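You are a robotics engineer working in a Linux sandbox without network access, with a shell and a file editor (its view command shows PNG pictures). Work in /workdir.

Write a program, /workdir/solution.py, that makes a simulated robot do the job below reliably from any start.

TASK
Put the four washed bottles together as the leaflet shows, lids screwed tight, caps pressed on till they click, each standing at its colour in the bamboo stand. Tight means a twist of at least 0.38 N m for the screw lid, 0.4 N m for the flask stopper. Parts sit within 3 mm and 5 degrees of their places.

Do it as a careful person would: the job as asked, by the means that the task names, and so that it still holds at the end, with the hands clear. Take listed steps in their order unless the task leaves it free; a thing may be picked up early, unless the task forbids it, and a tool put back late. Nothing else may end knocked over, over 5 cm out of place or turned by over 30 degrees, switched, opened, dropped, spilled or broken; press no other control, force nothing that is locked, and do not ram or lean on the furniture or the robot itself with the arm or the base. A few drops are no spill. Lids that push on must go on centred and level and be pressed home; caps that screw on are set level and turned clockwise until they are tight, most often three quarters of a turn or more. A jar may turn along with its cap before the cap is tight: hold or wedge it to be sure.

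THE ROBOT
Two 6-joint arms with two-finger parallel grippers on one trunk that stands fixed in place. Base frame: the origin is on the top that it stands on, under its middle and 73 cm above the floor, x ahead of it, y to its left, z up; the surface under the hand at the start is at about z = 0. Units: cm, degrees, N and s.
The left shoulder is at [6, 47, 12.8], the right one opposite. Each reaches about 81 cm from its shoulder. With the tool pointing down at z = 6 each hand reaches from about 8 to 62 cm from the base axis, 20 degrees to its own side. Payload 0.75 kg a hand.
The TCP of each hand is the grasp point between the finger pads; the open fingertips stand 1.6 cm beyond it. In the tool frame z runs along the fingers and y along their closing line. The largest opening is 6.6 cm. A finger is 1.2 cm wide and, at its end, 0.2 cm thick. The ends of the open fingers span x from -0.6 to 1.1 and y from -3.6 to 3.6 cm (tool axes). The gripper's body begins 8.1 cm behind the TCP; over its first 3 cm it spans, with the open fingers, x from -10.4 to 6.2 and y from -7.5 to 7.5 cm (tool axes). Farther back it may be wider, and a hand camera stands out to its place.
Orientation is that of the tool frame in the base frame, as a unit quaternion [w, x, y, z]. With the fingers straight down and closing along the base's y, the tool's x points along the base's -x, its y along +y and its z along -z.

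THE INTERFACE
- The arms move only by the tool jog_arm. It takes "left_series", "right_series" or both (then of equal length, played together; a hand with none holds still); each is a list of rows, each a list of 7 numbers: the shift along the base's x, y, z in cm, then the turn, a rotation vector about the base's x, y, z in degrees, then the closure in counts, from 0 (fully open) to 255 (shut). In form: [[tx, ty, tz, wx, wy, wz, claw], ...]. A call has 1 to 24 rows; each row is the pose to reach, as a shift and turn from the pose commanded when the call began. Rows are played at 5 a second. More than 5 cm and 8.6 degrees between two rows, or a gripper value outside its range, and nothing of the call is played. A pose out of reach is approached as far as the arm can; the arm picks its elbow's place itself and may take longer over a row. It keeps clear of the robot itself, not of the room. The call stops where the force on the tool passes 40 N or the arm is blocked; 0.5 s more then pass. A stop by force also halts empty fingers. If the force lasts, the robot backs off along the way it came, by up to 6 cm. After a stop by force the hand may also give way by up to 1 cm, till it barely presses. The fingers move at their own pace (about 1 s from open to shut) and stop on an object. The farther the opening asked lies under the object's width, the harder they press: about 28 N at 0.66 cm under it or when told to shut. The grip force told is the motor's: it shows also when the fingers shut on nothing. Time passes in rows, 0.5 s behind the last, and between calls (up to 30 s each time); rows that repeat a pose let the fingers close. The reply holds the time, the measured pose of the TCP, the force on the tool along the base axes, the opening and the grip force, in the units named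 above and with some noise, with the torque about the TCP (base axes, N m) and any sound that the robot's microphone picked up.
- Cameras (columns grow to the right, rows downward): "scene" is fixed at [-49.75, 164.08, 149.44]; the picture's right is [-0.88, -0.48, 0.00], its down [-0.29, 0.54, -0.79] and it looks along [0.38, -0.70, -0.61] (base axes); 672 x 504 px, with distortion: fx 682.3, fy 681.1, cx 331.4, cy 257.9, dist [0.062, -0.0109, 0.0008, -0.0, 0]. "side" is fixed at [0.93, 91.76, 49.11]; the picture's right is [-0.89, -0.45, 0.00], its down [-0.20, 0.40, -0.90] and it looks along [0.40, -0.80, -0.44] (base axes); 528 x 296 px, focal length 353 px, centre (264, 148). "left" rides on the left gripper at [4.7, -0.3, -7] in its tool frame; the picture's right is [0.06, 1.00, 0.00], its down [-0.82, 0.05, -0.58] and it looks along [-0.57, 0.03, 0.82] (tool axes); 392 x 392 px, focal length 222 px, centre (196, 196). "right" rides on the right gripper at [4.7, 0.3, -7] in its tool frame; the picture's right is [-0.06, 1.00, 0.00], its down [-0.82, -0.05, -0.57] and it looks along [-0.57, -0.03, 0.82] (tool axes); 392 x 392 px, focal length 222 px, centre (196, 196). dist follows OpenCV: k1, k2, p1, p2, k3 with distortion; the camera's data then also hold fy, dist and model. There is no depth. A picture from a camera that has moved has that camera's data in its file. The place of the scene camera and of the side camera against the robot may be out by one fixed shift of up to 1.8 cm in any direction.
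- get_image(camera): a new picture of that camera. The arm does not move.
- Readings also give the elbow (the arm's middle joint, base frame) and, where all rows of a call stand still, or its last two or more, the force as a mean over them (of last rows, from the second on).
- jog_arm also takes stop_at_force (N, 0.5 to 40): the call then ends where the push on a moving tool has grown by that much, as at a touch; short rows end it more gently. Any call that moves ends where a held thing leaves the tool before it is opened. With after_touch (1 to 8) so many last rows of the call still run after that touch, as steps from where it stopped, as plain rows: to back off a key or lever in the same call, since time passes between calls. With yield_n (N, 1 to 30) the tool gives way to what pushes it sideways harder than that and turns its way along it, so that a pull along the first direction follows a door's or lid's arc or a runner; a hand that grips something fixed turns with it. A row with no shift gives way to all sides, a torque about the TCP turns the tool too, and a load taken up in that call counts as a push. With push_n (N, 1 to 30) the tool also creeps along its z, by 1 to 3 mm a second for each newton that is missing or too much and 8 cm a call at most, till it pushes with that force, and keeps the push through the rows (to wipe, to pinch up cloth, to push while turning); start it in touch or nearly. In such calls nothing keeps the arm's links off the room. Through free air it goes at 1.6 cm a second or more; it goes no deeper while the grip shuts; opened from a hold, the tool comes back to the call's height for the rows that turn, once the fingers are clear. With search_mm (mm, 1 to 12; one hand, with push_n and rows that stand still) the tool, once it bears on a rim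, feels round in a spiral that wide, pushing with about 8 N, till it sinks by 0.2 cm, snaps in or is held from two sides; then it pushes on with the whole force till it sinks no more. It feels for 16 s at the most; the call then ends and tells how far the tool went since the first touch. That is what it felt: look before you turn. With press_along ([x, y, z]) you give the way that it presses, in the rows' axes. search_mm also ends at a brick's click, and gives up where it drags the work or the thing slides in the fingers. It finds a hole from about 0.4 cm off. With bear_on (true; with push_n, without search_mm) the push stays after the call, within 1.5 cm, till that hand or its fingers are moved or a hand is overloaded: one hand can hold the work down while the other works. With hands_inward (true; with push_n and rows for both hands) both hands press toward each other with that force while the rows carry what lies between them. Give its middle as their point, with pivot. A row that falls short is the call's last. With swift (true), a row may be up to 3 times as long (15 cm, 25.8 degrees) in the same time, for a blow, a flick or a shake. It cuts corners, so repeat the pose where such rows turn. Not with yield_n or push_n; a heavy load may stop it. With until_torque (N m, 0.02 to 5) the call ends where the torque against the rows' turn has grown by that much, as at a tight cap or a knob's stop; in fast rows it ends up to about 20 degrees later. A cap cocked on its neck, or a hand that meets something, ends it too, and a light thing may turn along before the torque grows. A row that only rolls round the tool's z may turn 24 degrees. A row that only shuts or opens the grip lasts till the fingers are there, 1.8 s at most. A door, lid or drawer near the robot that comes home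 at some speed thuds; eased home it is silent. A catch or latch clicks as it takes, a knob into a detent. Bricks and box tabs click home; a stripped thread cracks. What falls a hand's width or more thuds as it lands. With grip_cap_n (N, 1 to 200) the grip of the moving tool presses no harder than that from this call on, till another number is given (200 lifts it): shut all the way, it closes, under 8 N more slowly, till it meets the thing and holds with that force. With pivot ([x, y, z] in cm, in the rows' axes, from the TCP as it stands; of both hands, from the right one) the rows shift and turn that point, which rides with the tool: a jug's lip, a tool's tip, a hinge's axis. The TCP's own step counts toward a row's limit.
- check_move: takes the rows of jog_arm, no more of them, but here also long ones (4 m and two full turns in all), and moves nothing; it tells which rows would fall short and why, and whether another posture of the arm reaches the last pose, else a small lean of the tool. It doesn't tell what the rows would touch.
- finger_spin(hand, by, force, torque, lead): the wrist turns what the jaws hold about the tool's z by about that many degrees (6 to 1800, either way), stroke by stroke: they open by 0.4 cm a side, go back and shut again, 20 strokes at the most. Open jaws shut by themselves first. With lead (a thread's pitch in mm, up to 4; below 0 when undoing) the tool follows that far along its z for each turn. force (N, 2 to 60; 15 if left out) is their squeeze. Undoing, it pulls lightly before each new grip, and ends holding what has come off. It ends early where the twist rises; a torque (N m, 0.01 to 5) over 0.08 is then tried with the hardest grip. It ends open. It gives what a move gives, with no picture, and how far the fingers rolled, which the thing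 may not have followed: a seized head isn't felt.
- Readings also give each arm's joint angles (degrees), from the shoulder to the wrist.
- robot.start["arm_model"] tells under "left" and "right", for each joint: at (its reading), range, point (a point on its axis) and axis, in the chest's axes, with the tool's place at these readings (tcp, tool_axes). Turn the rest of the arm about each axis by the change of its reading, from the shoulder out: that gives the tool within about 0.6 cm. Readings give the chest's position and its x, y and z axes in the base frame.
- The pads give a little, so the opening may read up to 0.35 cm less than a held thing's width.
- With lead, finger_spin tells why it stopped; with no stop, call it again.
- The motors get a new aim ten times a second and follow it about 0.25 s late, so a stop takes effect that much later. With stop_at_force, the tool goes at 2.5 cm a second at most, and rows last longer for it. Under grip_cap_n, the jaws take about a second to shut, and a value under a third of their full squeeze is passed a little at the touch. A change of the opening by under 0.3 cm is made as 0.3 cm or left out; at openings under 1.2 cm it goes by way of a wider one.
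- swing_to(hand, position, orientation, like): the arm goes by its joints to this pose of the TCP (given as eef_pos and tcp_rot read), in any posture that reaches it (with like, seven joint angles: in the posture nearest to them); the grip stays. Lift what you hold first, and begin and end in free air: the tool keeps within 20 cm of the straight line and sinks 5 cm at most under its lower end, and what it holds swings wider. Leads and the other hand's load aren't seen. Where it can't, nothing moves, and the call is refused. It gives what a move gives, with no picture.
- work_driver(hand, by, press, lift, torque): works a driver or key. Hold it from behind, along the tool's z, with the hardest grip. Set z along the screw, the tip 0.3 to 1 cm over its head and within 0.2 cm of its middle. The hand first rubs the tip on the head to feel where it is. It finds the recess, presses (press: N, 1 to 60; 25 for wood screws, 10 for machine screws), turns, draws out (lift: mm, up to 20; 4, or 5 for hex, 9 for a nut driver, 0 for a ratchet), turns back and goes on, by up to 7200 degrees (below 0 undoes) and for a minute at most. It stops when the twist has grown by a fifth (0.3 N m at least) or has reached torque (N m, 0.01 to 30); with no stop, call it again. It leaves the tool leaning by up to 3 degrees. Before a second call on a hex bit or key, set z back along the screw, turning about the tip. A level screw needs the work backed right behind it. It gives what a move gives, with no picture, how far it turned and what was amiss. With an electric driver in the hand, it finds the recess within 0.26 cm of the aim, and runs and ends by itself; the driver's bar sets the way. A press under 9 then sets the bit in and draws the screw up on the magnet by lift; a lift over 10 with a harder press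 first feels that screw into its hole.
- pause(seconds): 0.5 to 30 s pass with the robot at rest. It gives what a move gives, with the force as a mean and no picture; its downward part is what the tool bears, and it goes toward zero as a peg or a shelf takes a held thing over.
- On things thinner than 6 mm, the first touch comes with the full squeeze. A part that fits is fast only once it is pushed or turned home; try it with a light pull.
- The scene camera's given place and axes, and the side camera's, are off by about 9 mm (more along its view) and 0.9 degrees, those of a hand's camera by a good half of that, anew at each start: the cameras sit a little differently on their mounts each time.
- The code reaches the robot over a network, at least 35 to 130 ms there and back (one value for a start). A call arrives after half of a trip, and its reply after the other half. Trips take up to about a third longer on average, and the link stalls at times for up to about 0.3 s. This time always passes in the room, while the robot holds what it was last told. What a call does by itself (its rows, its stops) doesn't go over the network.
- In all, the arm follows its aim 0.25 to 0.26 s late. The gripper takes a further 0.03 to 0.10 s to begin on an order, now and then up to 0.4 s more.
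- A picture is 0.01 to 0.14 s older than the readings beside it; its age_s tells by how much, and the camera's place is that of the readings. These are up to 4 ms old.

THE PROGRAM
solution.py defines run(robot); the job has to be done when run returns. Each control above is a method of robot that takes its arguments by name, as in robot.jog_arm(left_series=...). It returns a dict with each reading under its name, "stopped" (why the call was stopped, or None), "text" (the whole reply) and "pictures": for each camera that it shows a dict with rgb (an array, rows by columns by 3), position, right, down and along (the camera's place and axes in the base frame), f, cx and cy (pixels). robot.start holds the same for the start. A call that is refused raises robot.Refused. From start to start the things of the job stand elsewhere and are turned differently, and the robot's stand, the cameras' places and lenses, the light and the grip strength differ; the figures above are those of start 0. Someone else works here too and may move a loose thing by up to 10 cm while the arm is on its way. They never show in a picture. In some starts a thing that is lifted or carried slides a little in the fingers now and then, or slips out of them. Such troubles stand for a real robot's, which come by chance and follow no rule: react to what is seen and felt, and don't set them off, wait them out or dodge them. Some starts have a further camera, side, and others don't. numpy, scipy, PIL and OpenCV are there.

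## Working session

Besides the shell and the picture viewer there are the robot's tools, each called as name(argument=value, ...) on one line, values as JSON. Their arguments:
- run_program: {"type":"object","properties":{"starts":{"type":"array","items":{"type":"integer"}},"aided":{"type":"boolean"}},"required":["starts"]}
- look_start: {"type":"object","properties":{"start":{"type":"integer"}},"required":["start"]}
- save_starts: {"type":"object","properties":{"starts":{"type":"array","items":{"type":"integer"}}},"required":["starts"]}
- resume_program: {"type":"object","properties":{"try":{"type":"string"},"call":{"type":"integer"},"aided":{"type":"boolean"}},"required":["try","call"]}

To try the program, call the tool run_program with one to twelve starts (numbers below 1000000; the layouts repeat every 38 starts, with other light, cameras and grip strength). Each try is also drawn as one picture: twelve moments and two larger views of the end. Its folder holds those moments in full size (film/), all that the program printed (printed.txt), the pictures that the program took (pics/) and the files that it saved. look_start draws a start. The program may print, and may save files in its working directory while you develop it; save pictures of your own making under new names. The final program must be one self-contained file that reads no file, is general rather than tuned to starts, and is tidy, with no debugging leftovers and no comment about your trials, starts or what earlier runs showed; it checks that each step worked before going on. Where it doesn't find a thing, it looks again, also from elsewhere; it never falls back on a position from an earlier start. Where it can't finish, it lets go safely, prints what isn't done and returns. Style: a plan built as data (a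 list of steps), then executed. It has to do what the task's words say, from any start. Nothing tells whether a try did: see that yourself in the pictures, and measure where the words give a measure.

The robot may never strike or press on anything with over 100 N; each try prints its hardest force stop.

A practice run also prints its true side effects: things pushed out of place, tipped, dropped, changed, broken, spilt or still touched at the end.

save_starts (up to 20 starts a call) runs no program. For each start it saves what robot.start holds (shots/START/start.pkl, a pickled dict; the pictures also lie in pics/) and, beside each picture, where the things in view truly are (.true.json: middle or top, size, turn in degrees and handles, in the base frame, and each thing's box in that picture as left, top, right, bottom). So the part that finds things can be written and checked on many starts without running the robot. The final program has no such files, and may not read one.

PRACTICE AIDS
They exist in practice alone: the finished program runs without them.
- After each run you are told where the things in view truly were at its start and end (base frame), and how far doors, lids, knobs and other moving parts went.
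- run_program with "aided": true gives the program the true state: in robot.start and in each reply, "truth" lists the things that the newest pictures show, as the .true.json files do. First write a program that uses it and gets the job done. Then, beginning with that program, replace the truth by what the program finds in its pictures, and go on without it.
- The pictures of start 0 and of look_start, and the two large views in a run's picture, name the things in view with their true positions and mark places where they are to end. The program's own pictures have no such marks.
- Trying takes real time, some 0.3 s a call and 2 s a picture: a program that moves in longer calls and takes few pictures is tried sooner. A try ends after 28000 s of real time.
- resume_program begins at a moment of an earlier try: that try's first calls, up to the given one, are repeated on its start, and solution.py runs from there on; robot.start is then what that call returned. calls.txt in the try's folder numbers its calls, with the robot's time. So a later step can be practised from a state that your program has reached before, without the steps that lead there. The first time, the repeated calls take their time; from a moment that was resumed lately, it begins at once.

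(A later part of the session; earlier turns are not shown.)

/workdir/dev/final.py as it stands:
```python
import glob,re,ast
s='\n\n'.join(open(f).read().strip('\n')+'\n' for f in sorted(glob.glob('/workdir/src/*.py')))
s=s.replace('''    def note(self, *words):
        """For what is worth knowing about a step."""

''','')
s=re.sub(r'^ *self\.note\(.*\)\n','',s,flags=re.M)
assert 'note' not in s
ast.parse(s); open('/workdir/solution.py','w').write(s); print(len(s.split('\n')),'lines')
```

```bash
cd /workdir; python3 dev/final.py; cmp solution.py dev/final_v1.py && echo same; cat src/60_eyes.py src/70_hands.py
```

```text
2285 lines
same
# --------------------------------------------------------------------------- looking round

# Hand poses as (heading inwards, distance from the shoulder, height, tilt) from which the table is searched.
PARKED = (0, 18, 33, 0)
FIRST_LOOKS = [(-14, 19, 33, -3), (18, 19, 33, -3), (50, 19, 33, -3), (85, 22, 33, -3), (62, 40, 32, 5),
               (32, 40, 32, 5), (0, 40, 32, 5)]
MORE_LOOKS = [(-10, 30, 30, 0), (14, 47, 31, 10), (16, 30, 27, -8), (46, 30, 27, -8), (75, 32, 27, -5), (78, 46, 29, 8),
              (105, 24, 33, -3), (68, 16, 30, -8), (-12, 15, 32, -10)]
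# Tool tilt, turn and roll for the looks at the stand that calibrate the wrist.
STAND_LOOKS = [(15, 0, 0), (10, 0, 45), (25, -35, 0), (38, -12, -15), (25, 25, 30)]
# How far a thing may have sunk (cm) and swung (degrees) in the fingers.
SLIDES = [(0, 0), (0.3, 0), (0.6, 0), (1.0, 0), (0, 6), (0, -6), (0.3, 12), (0.3, -12)]
FOUND = 0.27  # the least fit with which a part counts as found
SCREWED = ("yellow lid", "blue lid", "green lid", "stopper")


class Workplace:
    """The two arms and the table as far as it is known, with safe moves and ways to look at things."""

    def __init__(self, robot):
        self.robot = robot
        self.arms = [Arm(robot, side) for side in SIDES]
        self.stand = Thing("stand", "wood", StandShape())
        self.parts = {name: Thing(name, colour, shape) for name, (colour, shape) in PARTS.items()}
        self.room = Room(self.arms, [self.stand, *self.parts.values()])
        self.rng = np.random.default_rng(0)
        self.stand_shots = []

    def note(self, *words):
        """For what is worth knowing about a step."""

    @staticmethod
    def polar(arm, inward, distance, height, tilt):
        yaw = SIDES[arm.side] * inward
        tcp = SHOULDER[arm.side] * [1, 1, 0] + about(2, yaw) @ [distance, 0, height]
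        return arm.model.joints(tcp, tool_axes(yaw, tilt))

    @staticmethod
    def aimed(arm, target, yaw, tilt, roll, height):
        """Joints from which the camera has target well in view, or None."""
        for more in range(0, 40, 5):
            axes = tool_axes(yaw, tilt + more, roll)
            ray, lens = axes @ about(1, -13) @ UP, axes @ arm.model.lens
            q = arm.model.joints(target + ray * (height + lens[2] - target[2]) / ray[2] - lens, axes)
            if in_range(q) and q[2] > 35:
                return q
        return None

    def check(self, arm):
        if arm.has_lost():
            raise Trouble(f"the {arm.held.thing.name} slipped out of the fingers")
        if arm.stopped:
            raise Trouble(f"the {arm.side} arm was stopped: {arm.stopped}")

    def go(self, arm, q):
        """Takes an arm round everything to these joint readings, with the other one out of its way."""
        for other in self.arms:
            if other is not arm and np.abs(other.q - self.polar(other, *PARKED)).max() > 5:
                self.travel(other, self.polar(other, *PARKED))
        self.travel(arm, q)

    def travel(self, arm, q):
        for margin, effort in ((1.8, 600), (1.8, 1500), (1.2, 1500), (0.8, 2000)):
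            corners = self.room.route(arm, q, margin, effort)
            if corners:
                arm.follow(corners, 3.4 if margin > 1.5 else 2.0)
                return self.check(arm)
        raise Trouble(f"no free way for the {arm.side} arm")

    def look(self, arm):
        shot = Shot(arm, self.robot.get_image(camera=arm.side)["pictures"][arm.side])
        if arm.held:
            arm.held.carry(*arm.model.tool(shot.q)[:2])
        return shot

    def tour(self, arm, poses):
        """Pictures from these poses, all of them high above the table."""
        shots = []
        for q in poses:
            if q is not None and in_range(q):
                arm.follow([q])
                self.check(arm)
                shots.append(self.look(arm))
        return shots

    def survey(self):
        """Calibrates both arms on the stand, then finds the leaflet and all the parts."""
        for arm in self.arms:
            offset = arm.pose()[0] - SHOULDER[arm.side]
            inward = SIDES[arm.side] * heading(arm.side, arm.pose()[0])
            arm.follow([self.polar(arm, inward, min(math.hypot(*offset[:2]), 30), 33, 0), self.polar(arm, *PARKED)])
        shots = [shot for arm in self.arms for shot in self.calibrate(arm)]
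        cloud = self.locate_leaflet(shots)
        self.search(shots, self.room.free_places([36, 0], 85, 1.0))
        adjust(shots, self.room.standing(), (4, 2.5, 1.5))
        self.search(shots, self.room.free_places([36, 0], 85, 1.0))
        self.search_table(MORE_LOOKS)
        self.room.add_clutter(cloud)

    def locate_leaflet(self, shots):
        """Finds the leaflet, if need be with more pictures. Returns all the spots that were seen in space."""
        for arm in [None, *self.arms]:
            if arm:
                shots = shots + self.tour(arm, [self.polar(arm, *pose) for pose in MORE_LOOKS[2:6]])
                arm.follow([self.polar(arm, *PARKED)])
            cloud = point_cloud(shots)
            self.room.leaflet = find_leaflet(cloud, self.stand, self.rng)
            if self.room.leaflet is not None:
                return cloud
        raise Trouble("the leaflet was not found")

    def calibrate(self, arm):
        """Fits an arm's errors to pictures of its fingers and of the stand. Returns these pictures."""
        shots, fitted, sign = self.tour(arm, [self.polar(arm, *pose) for pose in FIRST_LOOKS]), [], SIDES[arm.side]
        fit_mount(shots[:6])

        def learn(pictures):
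            for shot in pictures:
                shot.eye, shot.axes = arm.model.camera(shot.q)
                if spot_stand(shot, self.stand, 3 if len(fitted) < 2 else 1.5, self.rng):
                    fitted.append(shot)
                    fit_arms(self.stand_shots + fitted, self.stand)

        learn(sorted(shots, key=lambda shot: -(shot.tint("wood") * shot.free).sum())[:3])
        if not fitted:
            shots += self.tour(arm, [self.polar(arm, *pose) for pose in MORE_LOOKS[2:6]])
            learn(shots[-4:])
        if self.stand.at is None:
            raise Trouble("the stand was not found")
        middle = self.stand.top() - [0, 3 * sign, 0]
        nearer = self.tour(arm, [self.aimed(arm, middle, heading(arm.side, middle) + sign * turn, tilt, sign * roll, 29)
                                 for tilt, turn, roll in STAND_LOOKS])
        arm.follow([self.polar(arm, *PARKED)])
        learn(nearer)
        self.stand_shots += [shot for shot in fitted if shot.stray < 8]
        adjust(self.stand_shots, [self.stand], (2, 1.5))
        for shot in shots + nearer:
            if shot not in self.stand_shots:
                shot.eye, shot.axes = arm.model.camera(shot.q)
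        return shots + nearer

    def missing(self):
        return [part for part in self.parts.values() if part.at is None]

    def search(self, shots, places, fallen=False):
        """Looks in these pictures for the parts whose place is not known, the larger ones first.

        With fallen, they may also lie on their sides.
        """
        waiting = self.missing()
        bodies = self.room.bodies() if waiting else []
        views = [(shot, unexplained(shot, bodies)) for shot in shots if waiting]
        while waiting:
            part, others = waiting[0], self.room.standing()
            found, quality = best_place(views, part, places, others)
            for rival in waiting[1:] if quality > FOUND else ():
                if rival.colour == part.colour:
                    nearby = places[np.linalg.norm(places - found.at, axis=1) < 2.5]
                    there, fits = best_place(views, rival, nearby, others)
                    if fits > quality + 0.03:
                        part, found, quality = rival, there, fits
            if fallen:
                there, fits = best_place(views, part, places, others, fallen)
                if fits > max(quality + 0.1, FOUND + 0.05):
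                    found, quality = there, fits
            self.note("search", part.name, found and found.at, found and found.axes[:, 2], quality)
            waiting.remove(part)
            if quality > FOUND:
                part.at, part.axes = found.at, found.axes
                views = [(shot, mask & unexplained(shot, [hull_points(part)])) for shot, mask in views]
                places = places[np.linalg.norm(places - part.at, axis=1) > part.shape.radius + 1.5]
                self.room.span = min(self.room.span[0], part.at[1] - 6), max(self.room.span[1], part.at[1] + 6)

    def search_table(self, poses, fallen=False):
        for arm in self.arms:
            if self.missing():
                self.go(arm, self.polar(arm, *PARKED))
                shots = self.tour(arm, [self.polar(arm, *pose) for pose in poses])
                self.search(shots, self.room.free_places([36, 0], 85, 1.0), fallen)

    def looks_at(self, target):
        """Yields pictures of a place, one after the other, from several sides and with either arm."""
        for arm in sorted(self.arms, key=lambda arm: np.linalg.norm(target - SHOULDER[arm.side])):
            for turn in (0, 35, -35):
                q = self.aimed(arm, target, heading(arm.side, target) + turn, 0, 0, 27)
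                if q is not None and self.room.clearance(arm, q)[0] > 1.5:
                    self.go(arm, q)
                    yield self.look(arm)

    def find_again(self, part, everywhere=True):
        """Searches for a part that is not where it was: round that place first, then all over the table."""
        near, shots = None if part.at is None else part.middle() * [1, 1, 0], []
        part.at = part.base = None
        for shot in () if near is None else self.looks_at(near + 3 * UP):
            shots.append(shot)
            self.search(shots, self.room.free_places(near, 20, 0.7), fallen=True)
            if part.at is not None:
                return
        for poses in (FIRST_LOOKS, MORE_LOOKS) if everywhere else ():
            self.search_table(poses, fallen=True)

    def rack(self):
        """The stand and all that is in it."""
        return [self.stand] + [part for part in self.parts.values() if part.base]

    def find_rack(self):
        """Measures the stand anew, also if it has been moved."""
        for shot in self.looks_at(self.stand.top()):
            if self.measure(shot, self.stand, 2.0):
                return
            seen = replace(self.stand, at=None)
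            if spot_stand(shot, seen, 0.5, self.rng):
                step, pivot = difference(seen.at, seen.axes, self.stand.at, self.stand.axes), self.stand.at.copy()
                for member in self.rack():
                    member.shift(step, pivot)
        raise Trouble("the stand is not seen")

    def measure(self, shot, thing, span, strictness=1.0):
        """Corrects the place of a thing, and of what is joined to it. False if it is not seen there."""
        others = [other for other in self.room.things if other.at is not None and other is not thing]
        probe = replace(thing)
        match = lock(shot, probe, others, span)
        freedom = np.diag([0.3, 0.3, 0.2, 0, 0, 1.0])[[0, 1, 2, 5] if thing is self.stand else [0, 1, 2]]
        if not thing.stands():
            freedom = np.vstack([freedom, thing.swings(2, 2)])
        count, share, _ = fit([shot], probe, others, freedom, probe.middle(), (3, 2, 1.5))
        self.note("measure", thing.name, probe.at - thing.at, match, count, share, shot, probe)
        if min(match / 0.22, count / 12, share / 0.35) < strictness:
            return False
        step, pivot = difference(probe.at, probe.axes, thing.at, thing.axes), thing.at.copy()
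        for member in self.rack() if thing in self.rack() else [thing]:
            member.shift(step * [1, 1, member is thing or thing.name not in SCREWED, 1, 1, 1], pivot)
        return True

    def measure_held(self, arm, shot):
        """Corrects how the held thing sits in the fingers, also where it has slid or swung."""
        thing, (tcp, tool) = arm.held.thing, arm.model.tool(shot.q)[:2]
        across, pivot = unit(np.cross(tool[:, 1], UP)), tcp + tool @ TIP
        freedom = np.array([[*across * 0.25, 0, 0, 0], [*tool[:, 1] * 0.08, 0, 0, 0], [0, 0, 0.25, 0, 0, 0],
                            [0, 0, 0, *tool[:, 1] * 2.5], [0, 0, 0, *across * 0.7]])
        best = replace(thing)
        share = fit([shot], best, [], freedom * 0.3, pivot, (2, 1.5))[1]
        needed = share + 0.07
        for sunk, swung in SLIDES if share < 0.88 * arm.held.share else ():
            probe = replace(thing)
            probe.shift(np.r_[-sunk * UP, swung * tool[:, 1]], pivot)
            lock(shot, probe, [], 0.3)
            found = fit([shot], probe, [], freedom, pivot, (4, 3, 2, 1.5))[1]
            if found > needed:
                best, share, needed = probe, found, found + 0.01
        self.note("held", thing.name, (best.at - thing.at) @ tool, spin_of(best.axes @ thing.axes.T) @ tool, share, shot, best)
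        if share > 0.35:
            thing.at, thing.axes = best.at, best.axes
            arm.held = Hold.of(thing, tcp, tool, arm.held.width, share)
# --------------------------------------------------------------------------- taking and carrying

TILTS = np.array([-24, -12, 0, 8, 16, 24, 32, 40, 47])
TURNS = np.array([0, 15, -15, 30, -30, 45, -45, 60, -60, 75, -75, 90, -90, 120, -120])
WAISTS = (0.58, 0.74, 0.42)  # where along its length a part that lies is gripped
HOVER = 5.0
DOWN = [0.0, 0.0, -1.0]


def grip_point(shape, tilt):
    """Where the point between the pads lies in a thing that is taken with this tilt."""
    return np.multiply.outer(shape.grip + 0.3 * np.cos(np.radians(tilt)) + 0.5 * np.abs(np.sin(np.radians(tilt))), UP)


def opening(width):
    return min(OPEN, width + 2.2)


def way_out(axes):
    """The direction in which open fingers leave a thing: between straight up and back along the tool."""
    return unit(UP - axes[..., 2])


class Carrier(Workplace):
    """Takes parts from the table, and passes them from one arm to the other by a free spot."""

    def __init__(self, robot):
        super().__init__(robot)
        self.failed_grips = []  # the arm, the part as it stood and the tool axes of each
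        self.last_grip = None

    def pose_costs(self, arm, tips, axes, width, rise, ignore, hold=None):
        """How awkward each of these tool poses is, with the way out of it and a rise; infinite if it is not free."""
        tcp = tips - axes @ TIP
        lifts = [0 * axes[:, 2], HOVER / 2 * way_out(axes), HOVER * way_out(axes), rise * UP]
        q = np.array([arm.model.joints(tcp + lift, axes) for lift in lifts])
        good = in_range(q).all(0) & (np.abs(q - q[0]).max((0, 2)) < 60) & (q[..., 2] > 30).all(0)
        costs = np.full(len(axes), np.inf)
        if good.any():
            q = q[:, good]
            gaps = self.room.clearance(arm, q.reshape(-1, 6), opening(width), hold, ignore, low=True)
            gap = gaps.reshape(4, -1).min(0)
            costs[good] = (np.abs(q[0, :, 3]) / 40 + np.maximum(55 - q[..., 2].min(0), 0) / 7
                           + np.maximum(20 - np.abs(q[..., 4]).min(0), 0) / 10
                           + np.maximum(2 - gap, 0) ** 2 + np.where(gap < 0.2, np.inf, 0))
        for tried_by, part, tried in self.failed_grips:
            near = (tried_by is arm) & (np.linalg.norm(tips - part.middle(), axis=-1) < 3 + part.shape.height / 2)
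            costs += 8 * near * (np.linalg.norm(spin_of(axes @ tried.T), axis=1) < 20)
        return costs

    def grips(self, arm, part, foot, rise, ignore=()):
        """For each tilt, the cost and the axes of the best tool pose for a part that stands at foot."""
        tilt, turn = (grid.ravel() for grid in np.meshgrid(TILTS, TURNS, indexing="ij"))
        axes = tool_axes(heading(arm.side, foot) + turn, tilt)
        costs = self.pose_costs(arm, foot + grip_point(part.shape, tilt), axes, part.shape.width, rise, [part, *ignore])
        costs += np.abs(tilt - 8) / 14 + np.abs(turn) / 70
        best = costs.reshape(len(TILTS), -1).argmin(1) + np.arange(len(TILTS)) * len(TURNS)
        return costs[best], axes[best]

    def carry_plan(self, part, foot, rise, ignore):
        """How to get a part to foot: an arm, its axes at the part and at the end, and a spot if that is halfway."""
        takes = [self.grips(arm, part, part.at, 3) for arm in self.arms]
        leaves = [self.grips(arm, part, foot, rise, ignore) for arm in self.arms]
        costs = np.array([take[0] + leave[0] for take, leave in zip(takes, leaves)])
        k, tilt = np.unravel_index(costs.argmin(), costs.shape)
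        best = costs.min(), self.arms[k], takes[k][1][tilt], leaves[k][1][tilt], None
        for cost, spot in self.spots(part, self.arms, 52) if best[0] > 9 else ():
            between = [self.grips(arm, part, spot, 3) for arm in self.arms]
            costs = np.array([take[0] + stop[0] for take, stop in zip(takes, between)])
            cost += 3 + costs.min() + min((stop[0] + leave[0]).min() for stop, leave in zip(between, leaves))
            if cost < best[0]:
                k, tilt = np.unravel_index(costs.argmin(), costs.shape)
                best = cost, self.arms[k], takes[k][1][tilt], between[k][1][tilt], spot
        self.note("plan", part.name, best[0], best[1].side, lean(best[2]), best[4])
        if best[0] == np.inf:
            raise Trouble(f"the {part.name} cannot be reached")
        return best[1:]

    def spots(self, part, arms, reach):
        """Free spots on the table, with a cost, about within reach of these arms, where a part may be set down."""
        shoulders = np.array([SHOULDER[arm.side][:2] for arm in arms])
        places = self.room.free_places([24, shoulders[:, 1].mean() / 2], 26, 1.0, [part])
        places = places[(places[:, 1] > self.room.span[0] + 6) & (places[:, 1] < self.room.span[1] - 6)]
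        away = cdist(places[:, :2], shoulders).max(1)
        room = np.minimum(self.room.distance(places + UP, [part]), self.room.from_posts(places, TRUNK) - 2)
        room -= part.shape.radius
        costs = np.maximum(4.5 - room, 0) ** 2 / 2 + (np.maximum(away - reach, 0) + np.maximum(30 - away, 0)) / 6
        costs[room < 1.3] = np.inf
        spots = []
        while len(spots) < 7 and costs.min() < np.inf:
            spots.append((costs.min(), places[costs.argmin()]))
            costs[np.linalg.norm(places - spots[-1][1], axis=1) < 4.5] = np.inf
        return spots

    def righting_plan(self, part):
        """How to stand up a part that lies: an arm, a point on its axis, the tool axes there, and both at a free spot.

        Where no grip allows that, the part is laid down at the spot, within easier reach.
        """
        best, turns = (np.inf,), np.arange(0, 360, 20)
        lengthwise = math.degrees(math.atan2(part.axes[1, 2], part.axes[0, 2]))
        axes = tool_axes(lengthwise + np.array([[0], [180]]), np.arange(-60, 61, 12)).reshape(-1, 3, 3)
        postures = [(0, replace(part, at=np.zeros(3), axes=about(2, turn))) for turn in turns]
        postures += [(15, part.laid(turn)) for turn in turns]
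        for arm in self.arms:
            rests = [(cost + extra, replace(posture, at=posture.at + spot))
                     for cost, spot in self.spots(part, [arm], 42) for extra, posture in postures]
            for share in WAISTS if rests else ():
                inside = share * part.shape.height * UP
                tip, width = part.to_world(inside), part.shape.width_at(inside[2])
                takes = self.pose_costs(arm, tip, axes, width, 3, [part])
                takes += 6 * (1 + axes[:, 2, 2]) + 6 * abs(share - WAISTS[0])
                for k in np.flatnonzero(takes < best[0]):
                    hold = Hold.of(part, tip - axes[k] @ TIP, axes[k], width)
                    ends = np.array([rest.axes for _, rest in rests]) @ hold.axes.T
                    tips = np.array([rest.to_world(inside) for _, rest in rests])
                    costs = self.pose_costs(arm, tips, ends, width, 3, [], hold)
                    costs += takes[k] + 6 * (1 + ends[:, 2, 2]) + [cost for cost, _ in rests]
                    if costs.min() < best[0]:
                        best = costs.min(), arm, inside, axes[k], rests[costs.argmin()][1], ends[costs.argmin()]
        if best[0] == np.inf:
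            raise Trouble(f"the {part.name} lies where it cannot be taken")
        self.note("righting", part.name, best[0], best[1].side, best[2], best[3][:, 2], best[4].at, best[4].axes[:, 2], best[5][:, 2])
        return best[1:]

    def joints_for(self, arm, point, goal, axes):
        return arm.model.refine(arm.model.joints(goal - axes @ point, axes), point, goal, axes)

    def take(self, arm, part, inside, axes):
        """Grips a part on the table at a point of its axis, and lifts it. False if it has to be tried anew."""
        width, out = part.shape.width_at(inside[2]), way_out(axes)
        self.last_grip = arm, replace(part), axes
        self.get_clear(arm)
        if abs(arm.width - opening(width)) > 0.3:
            arm.set_width(opening(width))
        self.go(arm, self.joints_for(arm, TIP, part.to_world(inside) + HOVER * out, axes))
        if not self.measure(self.look(arm), part, 1.4):
            self.find_again(part)
            return False
        before = part.to_world(inside) + (min(part.shape.height - inside[2] + 0.9, 3) if part.stands() else 3.5) * out
        arm.reach(TIP, before, axes)
        arm.settle(TIP, before, axes, 0.2, 0.4, 3)
        arm.reach(TIP, part.to_world(inside), axes, 1.2)
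        for _ in range(3):
            self.check(arm)
            arm.settle(TIP, part.to_world(inside), axes, 0.12, 0.12, 4)
            if not self.measure(self.look(arm), part, 0.5) and part.stands():
                self.withdraw(arm)
                self.find_again(part)
                return False
            miss = np.abs(part.to_world(inside) - arm.point(TIP)).max()
            if miss < 0.17:
                break
        if miss > 0.35:
            self.failed_grips.append(self.last_grip)
            self.withdraw(arm)
            return False
        arm.set_width(0)
        self.note("gripped", part.name, arm.width, width, (part.to_world(inside) - arm.point(TIP)) @ axes)
        if abs(arm.width - width + 0.1) > 0.7:
            self.failed_grips.append(self.last_grip)
            raise Trouble(f"the fingers missed the {part.name}")
        arm.held = Hold.of(part, *arm.pose(), width)
        arm.held.at[1] -= (arm.held.at + arm.held.axes @ inside)[1]
        arm.reach(TIP, arm.point(TIP) + 3 * UP, axes, 1.5)
        self.check(arm)
        self.measure_held(arm, self.look(arm))
        return True

    def withdraw(self, arm, distance=HOVER):
        tcp, tool = arm.pose()
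        arm.reach(TIP, tcp + tool @ TIP + distance * way_out(tool), tool, 1.5)

    def get_clear(self, arm):
        """Backs a hand off whatever it is close to; what it holds goes straight up."""
        for _ in range(6):
            if self.room.clearance(arm, arm.q, hold=arm.held)[0] > 0.6:
                break
            tcp, tool = arm.pose()
            arm.reach(TIP, tcp + tool @ TIP + 2 * (UP if arm.held else way_out(tool)), tool, 1.2)

    def free_hand(self, arm):
        """Gets a hand empty and clear of everything; a part that it still holds goes back to where it was taken."""
        if arm.has_lost():
            arm.held.carry(*arm.pose())
            arm.held = None
            self.withdraw(arm)
        elif arm.held:
            self.failed_grips.append(self.last_grip)
            self.get_clear(arm)
            self.set_down(arm, *self.last_grip[1:])
        elif arm.claw == 255 and arm.width > 1:
            arm.set_width(OPEN)
            self.withdraw(arm)
        self.get_clear(arm)
        if arm.claw:
            arm.set_width(OPEN)

    def let_go(self, arm):
        """Opens the fingers and backs them off the part."""
        tcp, tool = arm.pose()
        arm.held.carry(tcp, tool)
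        arm.set_width(opening(arm.held.width))
        arm.held = None
        clear = tcp + tool @ TIP + HOVER * way_out(tool)
        arm.reach(TIP, clear, tool, 1.5)
        arm.settle(TIP, clear, tool, 0.8, 0.6, 3)

    def press(self, arm, force, rows=2, q=None):
        arm.play([arm.q if q is None else q] * rows, push_n=force, press_along=DOWN)
        self.check(arm)
        if arm.held:
            arm.held.carry(*arm.pose())

    def set_down(self, arm, rest, axes):
        """Puts the held part on the table, in the place and posture of rest."""
        part, axis = arm.held.thing, rest.axes[:, 2]
        self.go(arm, self.joints_for(arm, arm.held.at, rest.at + 3 * UP, arm.held.upright(axes, axis)))
        self.measure_held(arm, self.look(arm))
        arm.reach(arm.held.at, rest.at + 0.3 * UP, arm.held.upright(axes, axis), 1.2)
        self.press(arm, 2)
        self.note("set down", part.name, part.at, lean(part.axes))
        self.let_go(arm)
        part.at, part.axes = np.r_[part.at[:2], rest.at[2]], rest.axes
        found = self.measure(self.look(arm), part, 1.0)
        self.get_clear(arm)
        if not found:
            self.find_again(part)

    def fetch(self, part, foot, rise, ignore):
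        """Gets a part into the hand that can put it at foot. Returns that arm and its axes there."""
        for _ in range(8):
            if part.at is None:
                raise Trouble(f"the {part.name} was not found")
            if part.stands():
                arm, taking, leaving, spot = self.carry_plan(part, foot, rise, ignore)
                inside, rest = grip_point(part.shape, lean(taking)), None if spot is None else replace(part, at=spot)
            else:
                arm, inside, taking, rest, leaving = self.righting_plan(part)
            if self.take(arm, part, inside, taking):
                if rest is None:
                    return arm, leaving
                self.set_down(arm, rest, leaving)
        raise Trouble(f"the {part.name} could not be taken")
```

```bash
cd /workdir; cat src/30_see.py
```

```text
# --------------------------------------------------------------------------- measuring in pictures

FOCAL, CENTRE, SIZE = 222.3, 195.5, 392
# colour: hue, its spread, least saturation
HUES = {"green": (132, 32, .28), "blue": (220, 22, .33), "red": (357, 15, .42), "yellow": (46, 8, .5),
        "wood": (32, 9, .26)}


def project(eye, axes, points):
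    local = (points - eye) @ axes
    return FOCAL * local[..., :2] / np.maximum(local[..., 2:], 0.3) + CENTRE


def sample(layer, pixels):
    """Values of a picture layer between its pixels."""
    flat = np.clip(pixels.reshape(-1, 2), -2, SIZE + 1).astype(np.float32)
    grid = np.vstack([flat, np.zeros((256 - len(flat) % 256, 2), np.float32)]).reshape(-1, 256, 2)
    values = cv2.remap(layer, grid[..., 0], grid[..., 1], cv2.INTER_LINEAR, borderMode=cv2.BORDER_CONSTANT)
    return values.reshape(-1, *layer.shape[2:])[:len(flat)].reshape(*pixels.shape[:-1], *layer.shape[2:])


def blurred(layer, sigma):
    return cv2.GaussianBlur(layer.astype(np.float32), (0, 0), sigma)


def ramp(value, low, high):
    return np.clip((value - low) / (high - low), 0, 1).astype(np.float32)


def ridges(image):
    """For each pixel on an edge, the doubled angle of its normal as a vector up to 1 long."""
    right, down = (cv2.Sobel(image, cv2.CV_32F, *way, scale=0.25) for way in ((1, 0), (0, 1)))
    xx, xy, yy = (right * right).sum(2), (right * down).sum(2), (down * down).sum(2)
    power = xx + yy + 1e-9
    weight = power / cv2.dilate(power, np.ones((3, 3), np.uint8)) / (power + 0.06 ** 2)
    return np.dstack([(xx - yy) * weight, 2 * xy * weight])


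def finger_corners(width, way):
    """One finger as its camera sees it: outer edge, the two corners of the tip, inner edge (tool frame)."""
    return np.array([[1.437, 1.758, -2.0], [0.715, 0.18, 1.6], [0.715, 0, 1.6], [-0.267, 0, 1.6],
                     [-2.498, 0.618, -4.5]]) * [1, way, 1] + [0, way * width / 2, 0]


class View:
    """What a hand camera can see at these joint readings, past fingers that are this far apart."""

    def __init__(self, model, q, width):
        self.model, self.q, self.width = model, q, width
        self.eye, self.axes = model.camera(q)
        self.mask_fingers()

    def mask_fingers(self):
        free = np.ones((SIZE, SIZE), np.uint8)
        for way in (-1, 1):
            outer, *tip, inner = project(*self.model.mount(), finger_corners(self.width, way))
            beyond = inner + unit(inner - tip[-1]) * 500
            side = CENTRE + way * 900
            cv2.fillPoly(free, [np.int32([(side, outer[1]), outer, *tip, beyond, (side, beyond[1])])], 0)
        free[[0, -1]] = free[:, [0, -1]] = 0
        self.free = cv2.erode(free, np.ones((7, 7), np.uint8))

    def pixels(self, points):
        return project(self.eye, self.axes, points)

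    def shows(self, points):
        return (sample(self.free, self.pixels(points)) > 0.9) & ((points - self.eye) @ self.axes[:, 2] > 2)

    def rays(self, pixels):
        return np.concatenate([(pixels - CENTRE) / FOCAL, np.ones(pixels.shape[:-1] + (1,))], -1) @ self.axes.T

    def on_level(self, pixels, height):
        rays = self.rays(pixels)
        return self.eye + rays * ((height - self.eye[2]) / np.minimum(rays[..., 2:], -0.05))

    def shift(self, step):
        self.eye, self.axes = self.eye + step[:3], spin(step[3:]) @ self.axes


class Shot(View):
    """A picture of a hand camera, with the table's colour made white."""

    def __init__(self, arm, picture):
        eye, axes, slope = slopes(lambda q: arm.model.camera(q, np.zeros(20)), arm.q)
        told = np.array(picture["position"]), np.c_[picture["right"], picture["down"], picture["along"]]
        weight = 1 / np.repeat([0.03, 0.08], 3)
        slope, miss = slope * weight[:, None], difference(*told, eye, axes) * weight
        q = arm.q + np.linalg.solve(slope.T @ slope + np.eye(6) / 0.2 ** 2, slope.T @ miss)
        super().__init__(arm.model, q, arm.width)
        rgb = picture["rgb"]
        soft = blurred(rgb, 1.0)
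        high, low = soft.max(2), soft.min(2)
        grey = (high - low < 0.35 * high) & (high < 250) & (self.free > 0)
        grey &= high >= np.percentile(high[grey], 40) if grey.sum() > 500 else False
        white = np.median(soft[grey], 0) if grey.any() else np.full(3, 180, np.float32)
        self.image = blurred(rgb / white, 0.7)
        self.ridges = ridges(self.image)
        hue, strength, value = cv2.split(cv2.cvtColor(blurred(rgb / white, 0.8), cv2.COLOR_RGB2HSV))
        tints = {colour: ramp(np.abs((hue - middle + 180) % 360 - 180), spread * 1.25, spread * 0.75)
                 * ramp(strength, least - 0.08, least + 0.08) * ramp(value, 0.06, 0.14)
                 for colour, (middle, spread, least) in HUES.items()}
        tints["wood"] *= ramp(strength, 0.76, 0.66)
        tints["black"] = ramp(value, 0.62, 0.48) * ramp(strength * value, 0.12, 0.07)
        busy = np.sqrt(blurred((value - blurred(value, 2)) ** 2, 1.6))
        tints["plain"] = ramp(strength * value, 0.14, 0.08) * ramp(busy, 0.012, 0.035)
        self.tints = {colour: (layer * 255).astype(np.uint8) for colour, layer in tints.items()}

    def tint(self, colour):
        return self.tints[colour] * np.float32(1 / 255)


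def normals_of(eye, axes, points, tangents):
    pixels = project(eye, axes, points)
    along = unit(project(eye, axes, points + 0.01 * tangents) - pixels)
    return pixels, np.c_[-along[:, 1], along[:, 0]]


def profiles(layer, pixels, normals, reach):
    """A layer's values across each edge, in half pixels, averaged a little along it."""
    steps = np.arange(-reach - 1, reach + 1.01, 0.5)
    line = pixels[:, None] + steps[:, None] * normals[:, None]
    along = np.c_[-normals[:, 1], normals[:, 0]][:, None]
    return steps[1:-1], sum(sample(layer, line + k * along) for k in (-1, 0, 1)) / 3


def peaks(steps, contrast):
    """Place and height of the best peak in each row, nearer ones preferred; height 0 if there is none."""
    inner = contrast[:, 1:-1]
    local = (inner >= contrast[:, :-2]) & (inner >= contrast[:, 2:])
    best = (inner * local * (1 - 0.6 * (steps[1:-1] / steps[-1]) ** 2)).argmax(1)
    rows = np.arange(len(best))
    left, top, right = (contrast[rows, best + k] for k in range(3))
    place = steps[best + 1] + 0.25 * np.clip((left - right) / np.minimum(left - 2 * top + right, -1e-9), -1, 1)
    return place, top * local[rows, best]


def visible_outline(shot, thing, others):
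    """The edge points of a thing that should show in a picture, and their tangents (world frame)."""
    eye = thing.to_own(shot.eye)
    points, tangents = thing.shape.outline(eye, 3.5 * np.linalg.norm(eye) / FOCAL)
    keep = shot.shows(thing.to_world(points))
    keep[keep] = ~thing.shape.hides(points[keep], eye, -0.04)
    points, tangents = thing.to_world(points[keep]), tangents[keep] @ thing.axes.T
    keep = ~hidden(shot, points, [other for other in others if other is not thing])
    return points[keep], tangents[keep]


def hidden(shot, points, things, margin=0.12):
    out = np.zeros(len(points), bool)
    rays = unit(points - shot.eye)
    for thing in things:
        middle = thing.middle() - shot.eye
        size = math.hypot(thing.shape.radius, thing.shape.height / 2) + margin
        near = (rays @ middle) ** 2 > middle @ middle - size ** 2
        if near.any():
            out[near] |= thing.shape.hides(thing.to_own(points[near]), thing.to_own(shot.eye), margin)
    return out


class Edges:
    """Where the outline of a thing was found in a picture, searched within reach pixels."""

    def __init__(self, shot, thing, others, reach):
        self.shot, self.thing = shot, thing
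        points, tangents = visible_outline(shot, thing, others)
        pixels, normals = normals_of(shot.eye, shot.axes, points, tangents)
        steps, values = profiles(shot.image, pixels, normals, reach)
        place, contrast = peaks(steps, np.linalg.norm(values[:, 2:] - values[:, :-2], axis=2))
        found = pixels + place[:, None] * normals
        keep = (contrast > 0.025) & (sample(shot.free, found) > 0.9)
        self.expected, self.points = len(points), thing.to_own(points[keep])
        self.normals, self.found, self.trust = normals[keep], found[keep], np.minimum(contrast[keep] / 0.1, 1)

    def misses(self):
        """World points, their misses in pixels, and how these grow as the points move."""
        shot, points = self.shot, self.thing.to_world(self.points)
        pixels = shot.pixels(points)
        depth = np.maximum((points - shot.eye) @ shot.axes[:, 2], 0.3)
        growth = np.c_[self.normals * FOCAL, -(self.normals * (pixels - CENTRE)).sum(1)] / depth[:, None]
        return points, ((pixels - self.found) * self.normals).sum(1), growth @ shot.axes.T

    def weights(self, miss, scale):
        return self.trust / (1 + (miss / scale) ** 2) / 0.8 ** 2

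    def agreement(self):
        """How many of the expected edge points lie on an edge, and their share."""
        count = float((self.trust * (np.abs(self.misses()[1]) < 0.9)).sum())
        return count, count / max(self.expected, 1)


def motion_rows(points, growth, pivot):
    return np.hstack([growth, np.radians(np.cross(points - pivot, growth))])


def fit(shots, thing, others, freedom, pivot=None, reaches=(5, 3, 2, 1.5)):
    """Moves a thing onto its edges. freedom's rows are the motions allowed, each one standard error long.

    Returns how many edge points agree in the end, their share, and the variance left of each freedom.
    """
    pivot = (thing.at if pivot is None else pivot).copy()
    freedom = np.asarray(freedom, float)
    used = np.zeros(len(freedom))
    for reach in reaches:
        found = [Edges(shot, thing, others, reach) for shot in shots]
        for _ in range(3):
            normal, pull = np.eye(len(freedom)), used.copy()
            for edges in found:
                points, miss, growth = edges.misses()
                rows = motion_rows(points, growth, pivot) @ freedom.T
                weighted = rows.T * edges.weights(miss, reach / 3.5)
                normal, pull = normal + weighted @ rows, pull + weighted @ miss
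            step = -np.linalg.solve(normal, pull)
            thing.shift(step @ freedom, pivot)
            used, pivot = used + step, pivot + (step @ freedom)[:3]
    count = sum(edges.agreement()[0] for edges in found)
    return count, count / max(sum(edges.expected for edges in found), 1), np.diag(np.linalg.inv(normal))


def lock(shot, thing, others, span):
    """Shifts a thing on its level, by up to span, till its outline lies best on edges. Returns how well (up to 1)."""
    step = np.linalg.norm(thing.top() - shot.eye) / FOCAL
    for span, step in ((span, max(step, span / 16)), (1.2 * max(step, span / 16), step / 2)):
        points, tangents = visible_outline(shot, thing, others)
        if len(points) < 8:
            return 0.0
        points, tangents = points[::len(points) // 120 + 1], tangents[::len(points) // 120 + 1]
        x, y = normals_of(shot.eye, shot.axes, points, tangents)[1].T
        steps = np.arange(-round(span / step), round(span / step) + 1) * step
        shifts = np.stack(np.meshgrid(steps, steps, [0.0]), -1).reshape(-1, 3)
        pixels = shot.pixels(points + shifts[:, None])
        aligned = (sample(shot.ridges, pixels) * np.c_[x * x - y * y, 2 * x * y]).sum(2)
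        matches = (aligned * sample(shot.free, pixels)).mean(1)
        best = (matches - 0.04 * (shifts ** 2).sum(1) / span ** 2).argmax()
        thing.at = thing.at + shifts[best]
    return float(matches[best])


def anneal(score, starts, spread, rng, rounds=7, keep=25):
    """Random search for the best score, beginning with these candidates and narrowing as it goes."""
    for step in range(rounds):
        best = starts[np.argsort(-score(starts))[:keep]]
        jitter = rng.normal(size=(30 * keep, starts.shape[1])) * spread * 0.72 ** step
        starts = np.vstack([best, np.repeat(best, 30, 0) + jitter])
    values = score(starts)
    return starts[values.argmax()], values.max()


# --------------------------------------------------------------------------- calibrating the arms

def fit_mount(shots):
    """Finds the camera's place on its gripper from the outline of the fingers."""
    model = shots[0].model
    corners = [(finger_corners(shots[0].width, way), way) for way in (-1, 1)]
    points, tangents = joined([(edge[0], edge[1] * way) for c, way in corners for edge in (
        stroke(c[2], c[3], 5, 0.22), stroke(c[3], c[4], 24, 0.04), stroke(c[0], c[1], 24, 0.06))])
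    greys = [shot.image.mean(2) for shot in shots]
    soft = blurred(np.clip(np.max(greys, 0), 0.3, 0.65), 2)
    shifts = np.stack(np.meshgrid(*[np.arange(-1.35, 1.36, 0.15)] * 3), -1).reshape(-1, 1, 3)
    normals = normals_of(model.lens, model.lens_axes, points, tangents)[1]
    pixels = np.clip(project(model.lens + shifts, model.lens_axes, points), 5, SIZE - 6)
    error = np.zeros(20)
    error[14:17] = shifts[(sample(soft, pixels + 4 * normals) - sample(soft, pixels - 4 * normals)).sum(1).argmax(), 0]
    for reach in (8, 5, 3, 2, 2, 2):
        lens, axes = model.mount(error)
        pixels, normals = normals_of(lens, axes, points, tangents)
        depth = (points - lens) @ axes[:, 2]
        growth = (np.c_[normals * FOCAL, -(normals * (pixels - CENTRE)).sum(1)] / depth[:, None]) @ axes.T
        rows = motion_rows(points, growth, lens)
        normal = np.diag(Model.SPREAD[14:] ** -2.0)
        pull = normal @ error[14:]
        for grey in greys:
            steps, values = profiles(grey, pixels, normals, reach)
            place, contrast = peaks(steps, (values[:, 2:] - values[:, :-2]) * (values[:, :-2] < 0.7))
            good = (contrast > 0.05) & (pixels > reach + 2).all(1) & (pixels < SIZE - reach - 3).all(1)
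            weighted = rows.T * good / (1 + (place * 4 / reach) ** 2) / (0.1 * len(greys))
            normal, pull = normal + weighted @ rows, pull + weighted @ place
        error[14:] -= np.linalg.solve(normal, pull)
    model.error[14:] = model.prior[14:] = error[14:]
    model.prior_weight[14:, 14:] = normal
    for shot in shots:
        shot.mask_fingers()


def spot_stand(shot, stand, doubt, rng):
    """Finds the stand by its colours, then turns and shifts the picture's camera to fit its edges.

    doubt is how far (degrees) the camera may be turned. A stand not yet found is put where it is seen.
    """
    shape, top = stand.shape, stand.shape.height
    along = np.linspace(-17, 17, 11)
    layers = [(blurred(shot.tint("wood"), 1.5), [(x, y, top) for x in along for y in (-2.7, 0.3, 3.6)], 1.0),
              (blurred(shot.tint("wood"), 1.5), [(x, y, 2) for x in along for y in (-8, 8)]
               + [(x, y, 2) for x in (-21, 21) for y in (-3, -1, 1, 3)], -1.0)]
    layers += [(blurred(shot.tint(colour), 2.5), [(x + d, shape.MARK_Y, top) for d in (-1.5, 0, 1.5)], 3.0)
               for colour, (x, _) in shape.HOLES.items()]
    wrist = shot.model.tool(shot.q)[3]

    def score(guess):
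        turn = np.swapaxes(spin(guess[:, 3:]), 1, 2)
        total = -0.5 * (guess[:, 3:] ** 2).sum(1) / doubt ** 2
        for layer, points, weight in layers:
            world = np.array(points) @ about(2, -guess[:, 2]) + np.c_[guess[:, :2], np.zeros(len(guess))][:, None]
            total += weight * sample(layer, shot.pixels((world - wrist) @ np.swapaxes(turn, 1, 2) + wrist)).sum(1)
        return total

    count = 5000
    turns = rng.normal(size=(count, 3)) * doubt
    if stand.at is None:
        wood = np.argwhere(cv2.erode(shot.tint("wood") * shot.free, np.ones((3, 3))) > 0.7)[:, ::-1]
        if len(wood) < 300:
            return 0
        places = np.c_[shot.on_level(wood[rng.integers(len(wood), size=count)].astype(float), top)[:, :2],
                       rng.uniform(-180, 180, count)]
        turns *= 0.3
    else:
        yaw = math.degrees(math.atan2(stand.axes[1, 0], stand.axes[0, 0]))
        places = np.r_[stand.at[:2], yaw] + rng.normal(size=(count, 3)) * 0.4 * doubt
    spread = np.r_[1.5, 1.5, 4, np.full(3, doubt * 0.5)] * (1 if stand.at is None else 0.6)
    guess = anneal(score, np.c_[places, turns], spread, rng, rounds=9)[0]
    seen = Thing(stand.name, stand.colour, shape, np.r_[guess[:2], 0], about(2, guess[2]))
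    flat = seen.at, seen.axes
    seen.shift(np.r_[0, 0, 0, -guess[3:]], wrist)
    agreeing, share, _ = fit([shot], seen, [], np.diag([1, 1, 1, 3, 3, 3]), shot.eye, (8, 6, 4, 3, 2, 1.5))
    if agreeing < 70 or share < 0.42:
        return 0
    if stand.at is None:
        stand.at, stand.axes = flat
    shot.eye, shot.axes = stand.to_world(seen.to_own(shot.eye)), stand.axes @ seen.axes.T @ shot.axes
    return agreeing


def adjust(shots, things, reaches):
    """Fits the arms' errors, the cameras' poses and the things' places on the table to all edges at once."""
    models = list({shot.model.side: shot.model for shot in shots}.values())
    blocks, size = {}, 0
    for item, length in [(m, 20) for m in models] + [(t, 3) for t in things] + [(s, 6) for s in shots]:
        blocks[id(item)], size = np.arange(size, size + length), size + length
    stray = np.repeat([0.06, 0.12], 3)
    for reach in reaches:
        found = [Edges(shot, thing, things, reach) for shot in shots for thing in things
                 if shot.shows(thing.to_world([[0, 0, 0], [0, 0, thing.shape.height], [8, 0, 3], [-8, 0, 3]])).any()]
        for _ in range(3):
            normal, pull = np.eye(size) * 1e-3, np.zeros(size)

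            def add(items, rows, miss, weights):
                index = np.concatenate([blocks[id(item)] for item in items])
                normal[np.ix_(index, index)] += (rows.T * weights) @ rows
                pull[index] += (rows.T * weights) @ miss

            for edges in found:
                points, miss, growth = edges.misses()
                rows = np.hstack([motion_rows(points, growth, edges.thing.at)[:, [0, 1, 5]],
                                  -motion_rows(points, growth, edges.shot.eye)])
                add([edges.thing, edges.shot], rows, miss, edges.weights(miss, reach / 3.5))
            for shot in shots:
                eye, axes, slope = slopes(lambda error: shot.model.camera(shot.q, error), shot.model.error)
                miss = difference(shot.eye, shot.axes, eye, axes)
                shot.stray = np.linalg.norm(miss / stray)
                add([shot.model, shot], np.hstack([-slope, np.eye(6)]), miss, stray ** -2 / (1 + (shot.stray / 6) ** 2))
            for model in models:
                index = blocks[id(model)]
                normal[np.ix_(index, index)] += model.prior_weight
                pull[index] += model.prior_weight @ (model.error - model.prior)
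            step = -np.linalg.solve(normal, pull)
            for model in models:
                model.error += step[blocks[id(model)]]
            for thing in things:
                x, y, yaw = step[blocks[id(thing)]]
                thing.shift(np.array([x, y, 0, 0, 0, yaw]), thing.at)
            for shot in shots:
                shot.shift(step[blocks[id(shot)]])


def fit_arms(shots, stand):
    """Fits the arms' errors and the stand's place to the camera poses that spot_stand found."""
    models = list({shot.model.side: shot.model for shot in shots}.values())
    size, stray = 20 * len(models) + 3, np.repeat([0.15, 0.3], 3)
    for turn in range(8):
        normal, pull = np.eye(size) * 1e-3, np.zeros(size)
        for shot in shots:
            eye, axes, slope = slopes(lambda error: shot.model.camera(shot.q, error), shot.model.error)
            miss = difference(shot.eye, shot.axes, eye, axes)
            rows = np.zeros((6, size))
            first = 20 * models.index(shot.model)
            rows[:, first:first + 20] = -slope
            rows[:, -3:] = np.c_[np.eye(6)[:, :2], np.r_[np.radians(np.cross(UP, shot.eye - stand.at)), UP]]
            shot.stray = np.linalg.norm(miss / stray)
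            weighted = rows.T * stray ** -2 / (1 + (shot.stray / max(4, 60 / 2 ** turn)) ** 2)
            normal, pull = normal + weighted @ rows, pull + weighted @ miss
        for k, model in enumerate(models):
            normal[20 * k:20 * k + 20, 20 * k:20 * k + 20] += model.prior_weight
            pull[20 * k:20 * k + 20] += model.prior_weight @ (model.error - model.prior)
        step = -np.linalg.solve(normal, pull)
        for k, model in enumerate(models):
            model.error += step[20 * k:20 * k + 20]
        poses = [(stand.to_own(shot.eye), stand.axes.T @ shot.axes) for shot in shots]
        stand.shift(np.array([step[-3], step[-2], 0, 0, 0, step[-1]]), stand.at)
        for shot, (eye, axes) in zip(shots, poses):
            shot.eye, shot.axes = stand.to_world(eye), stand.axes @ axes
```

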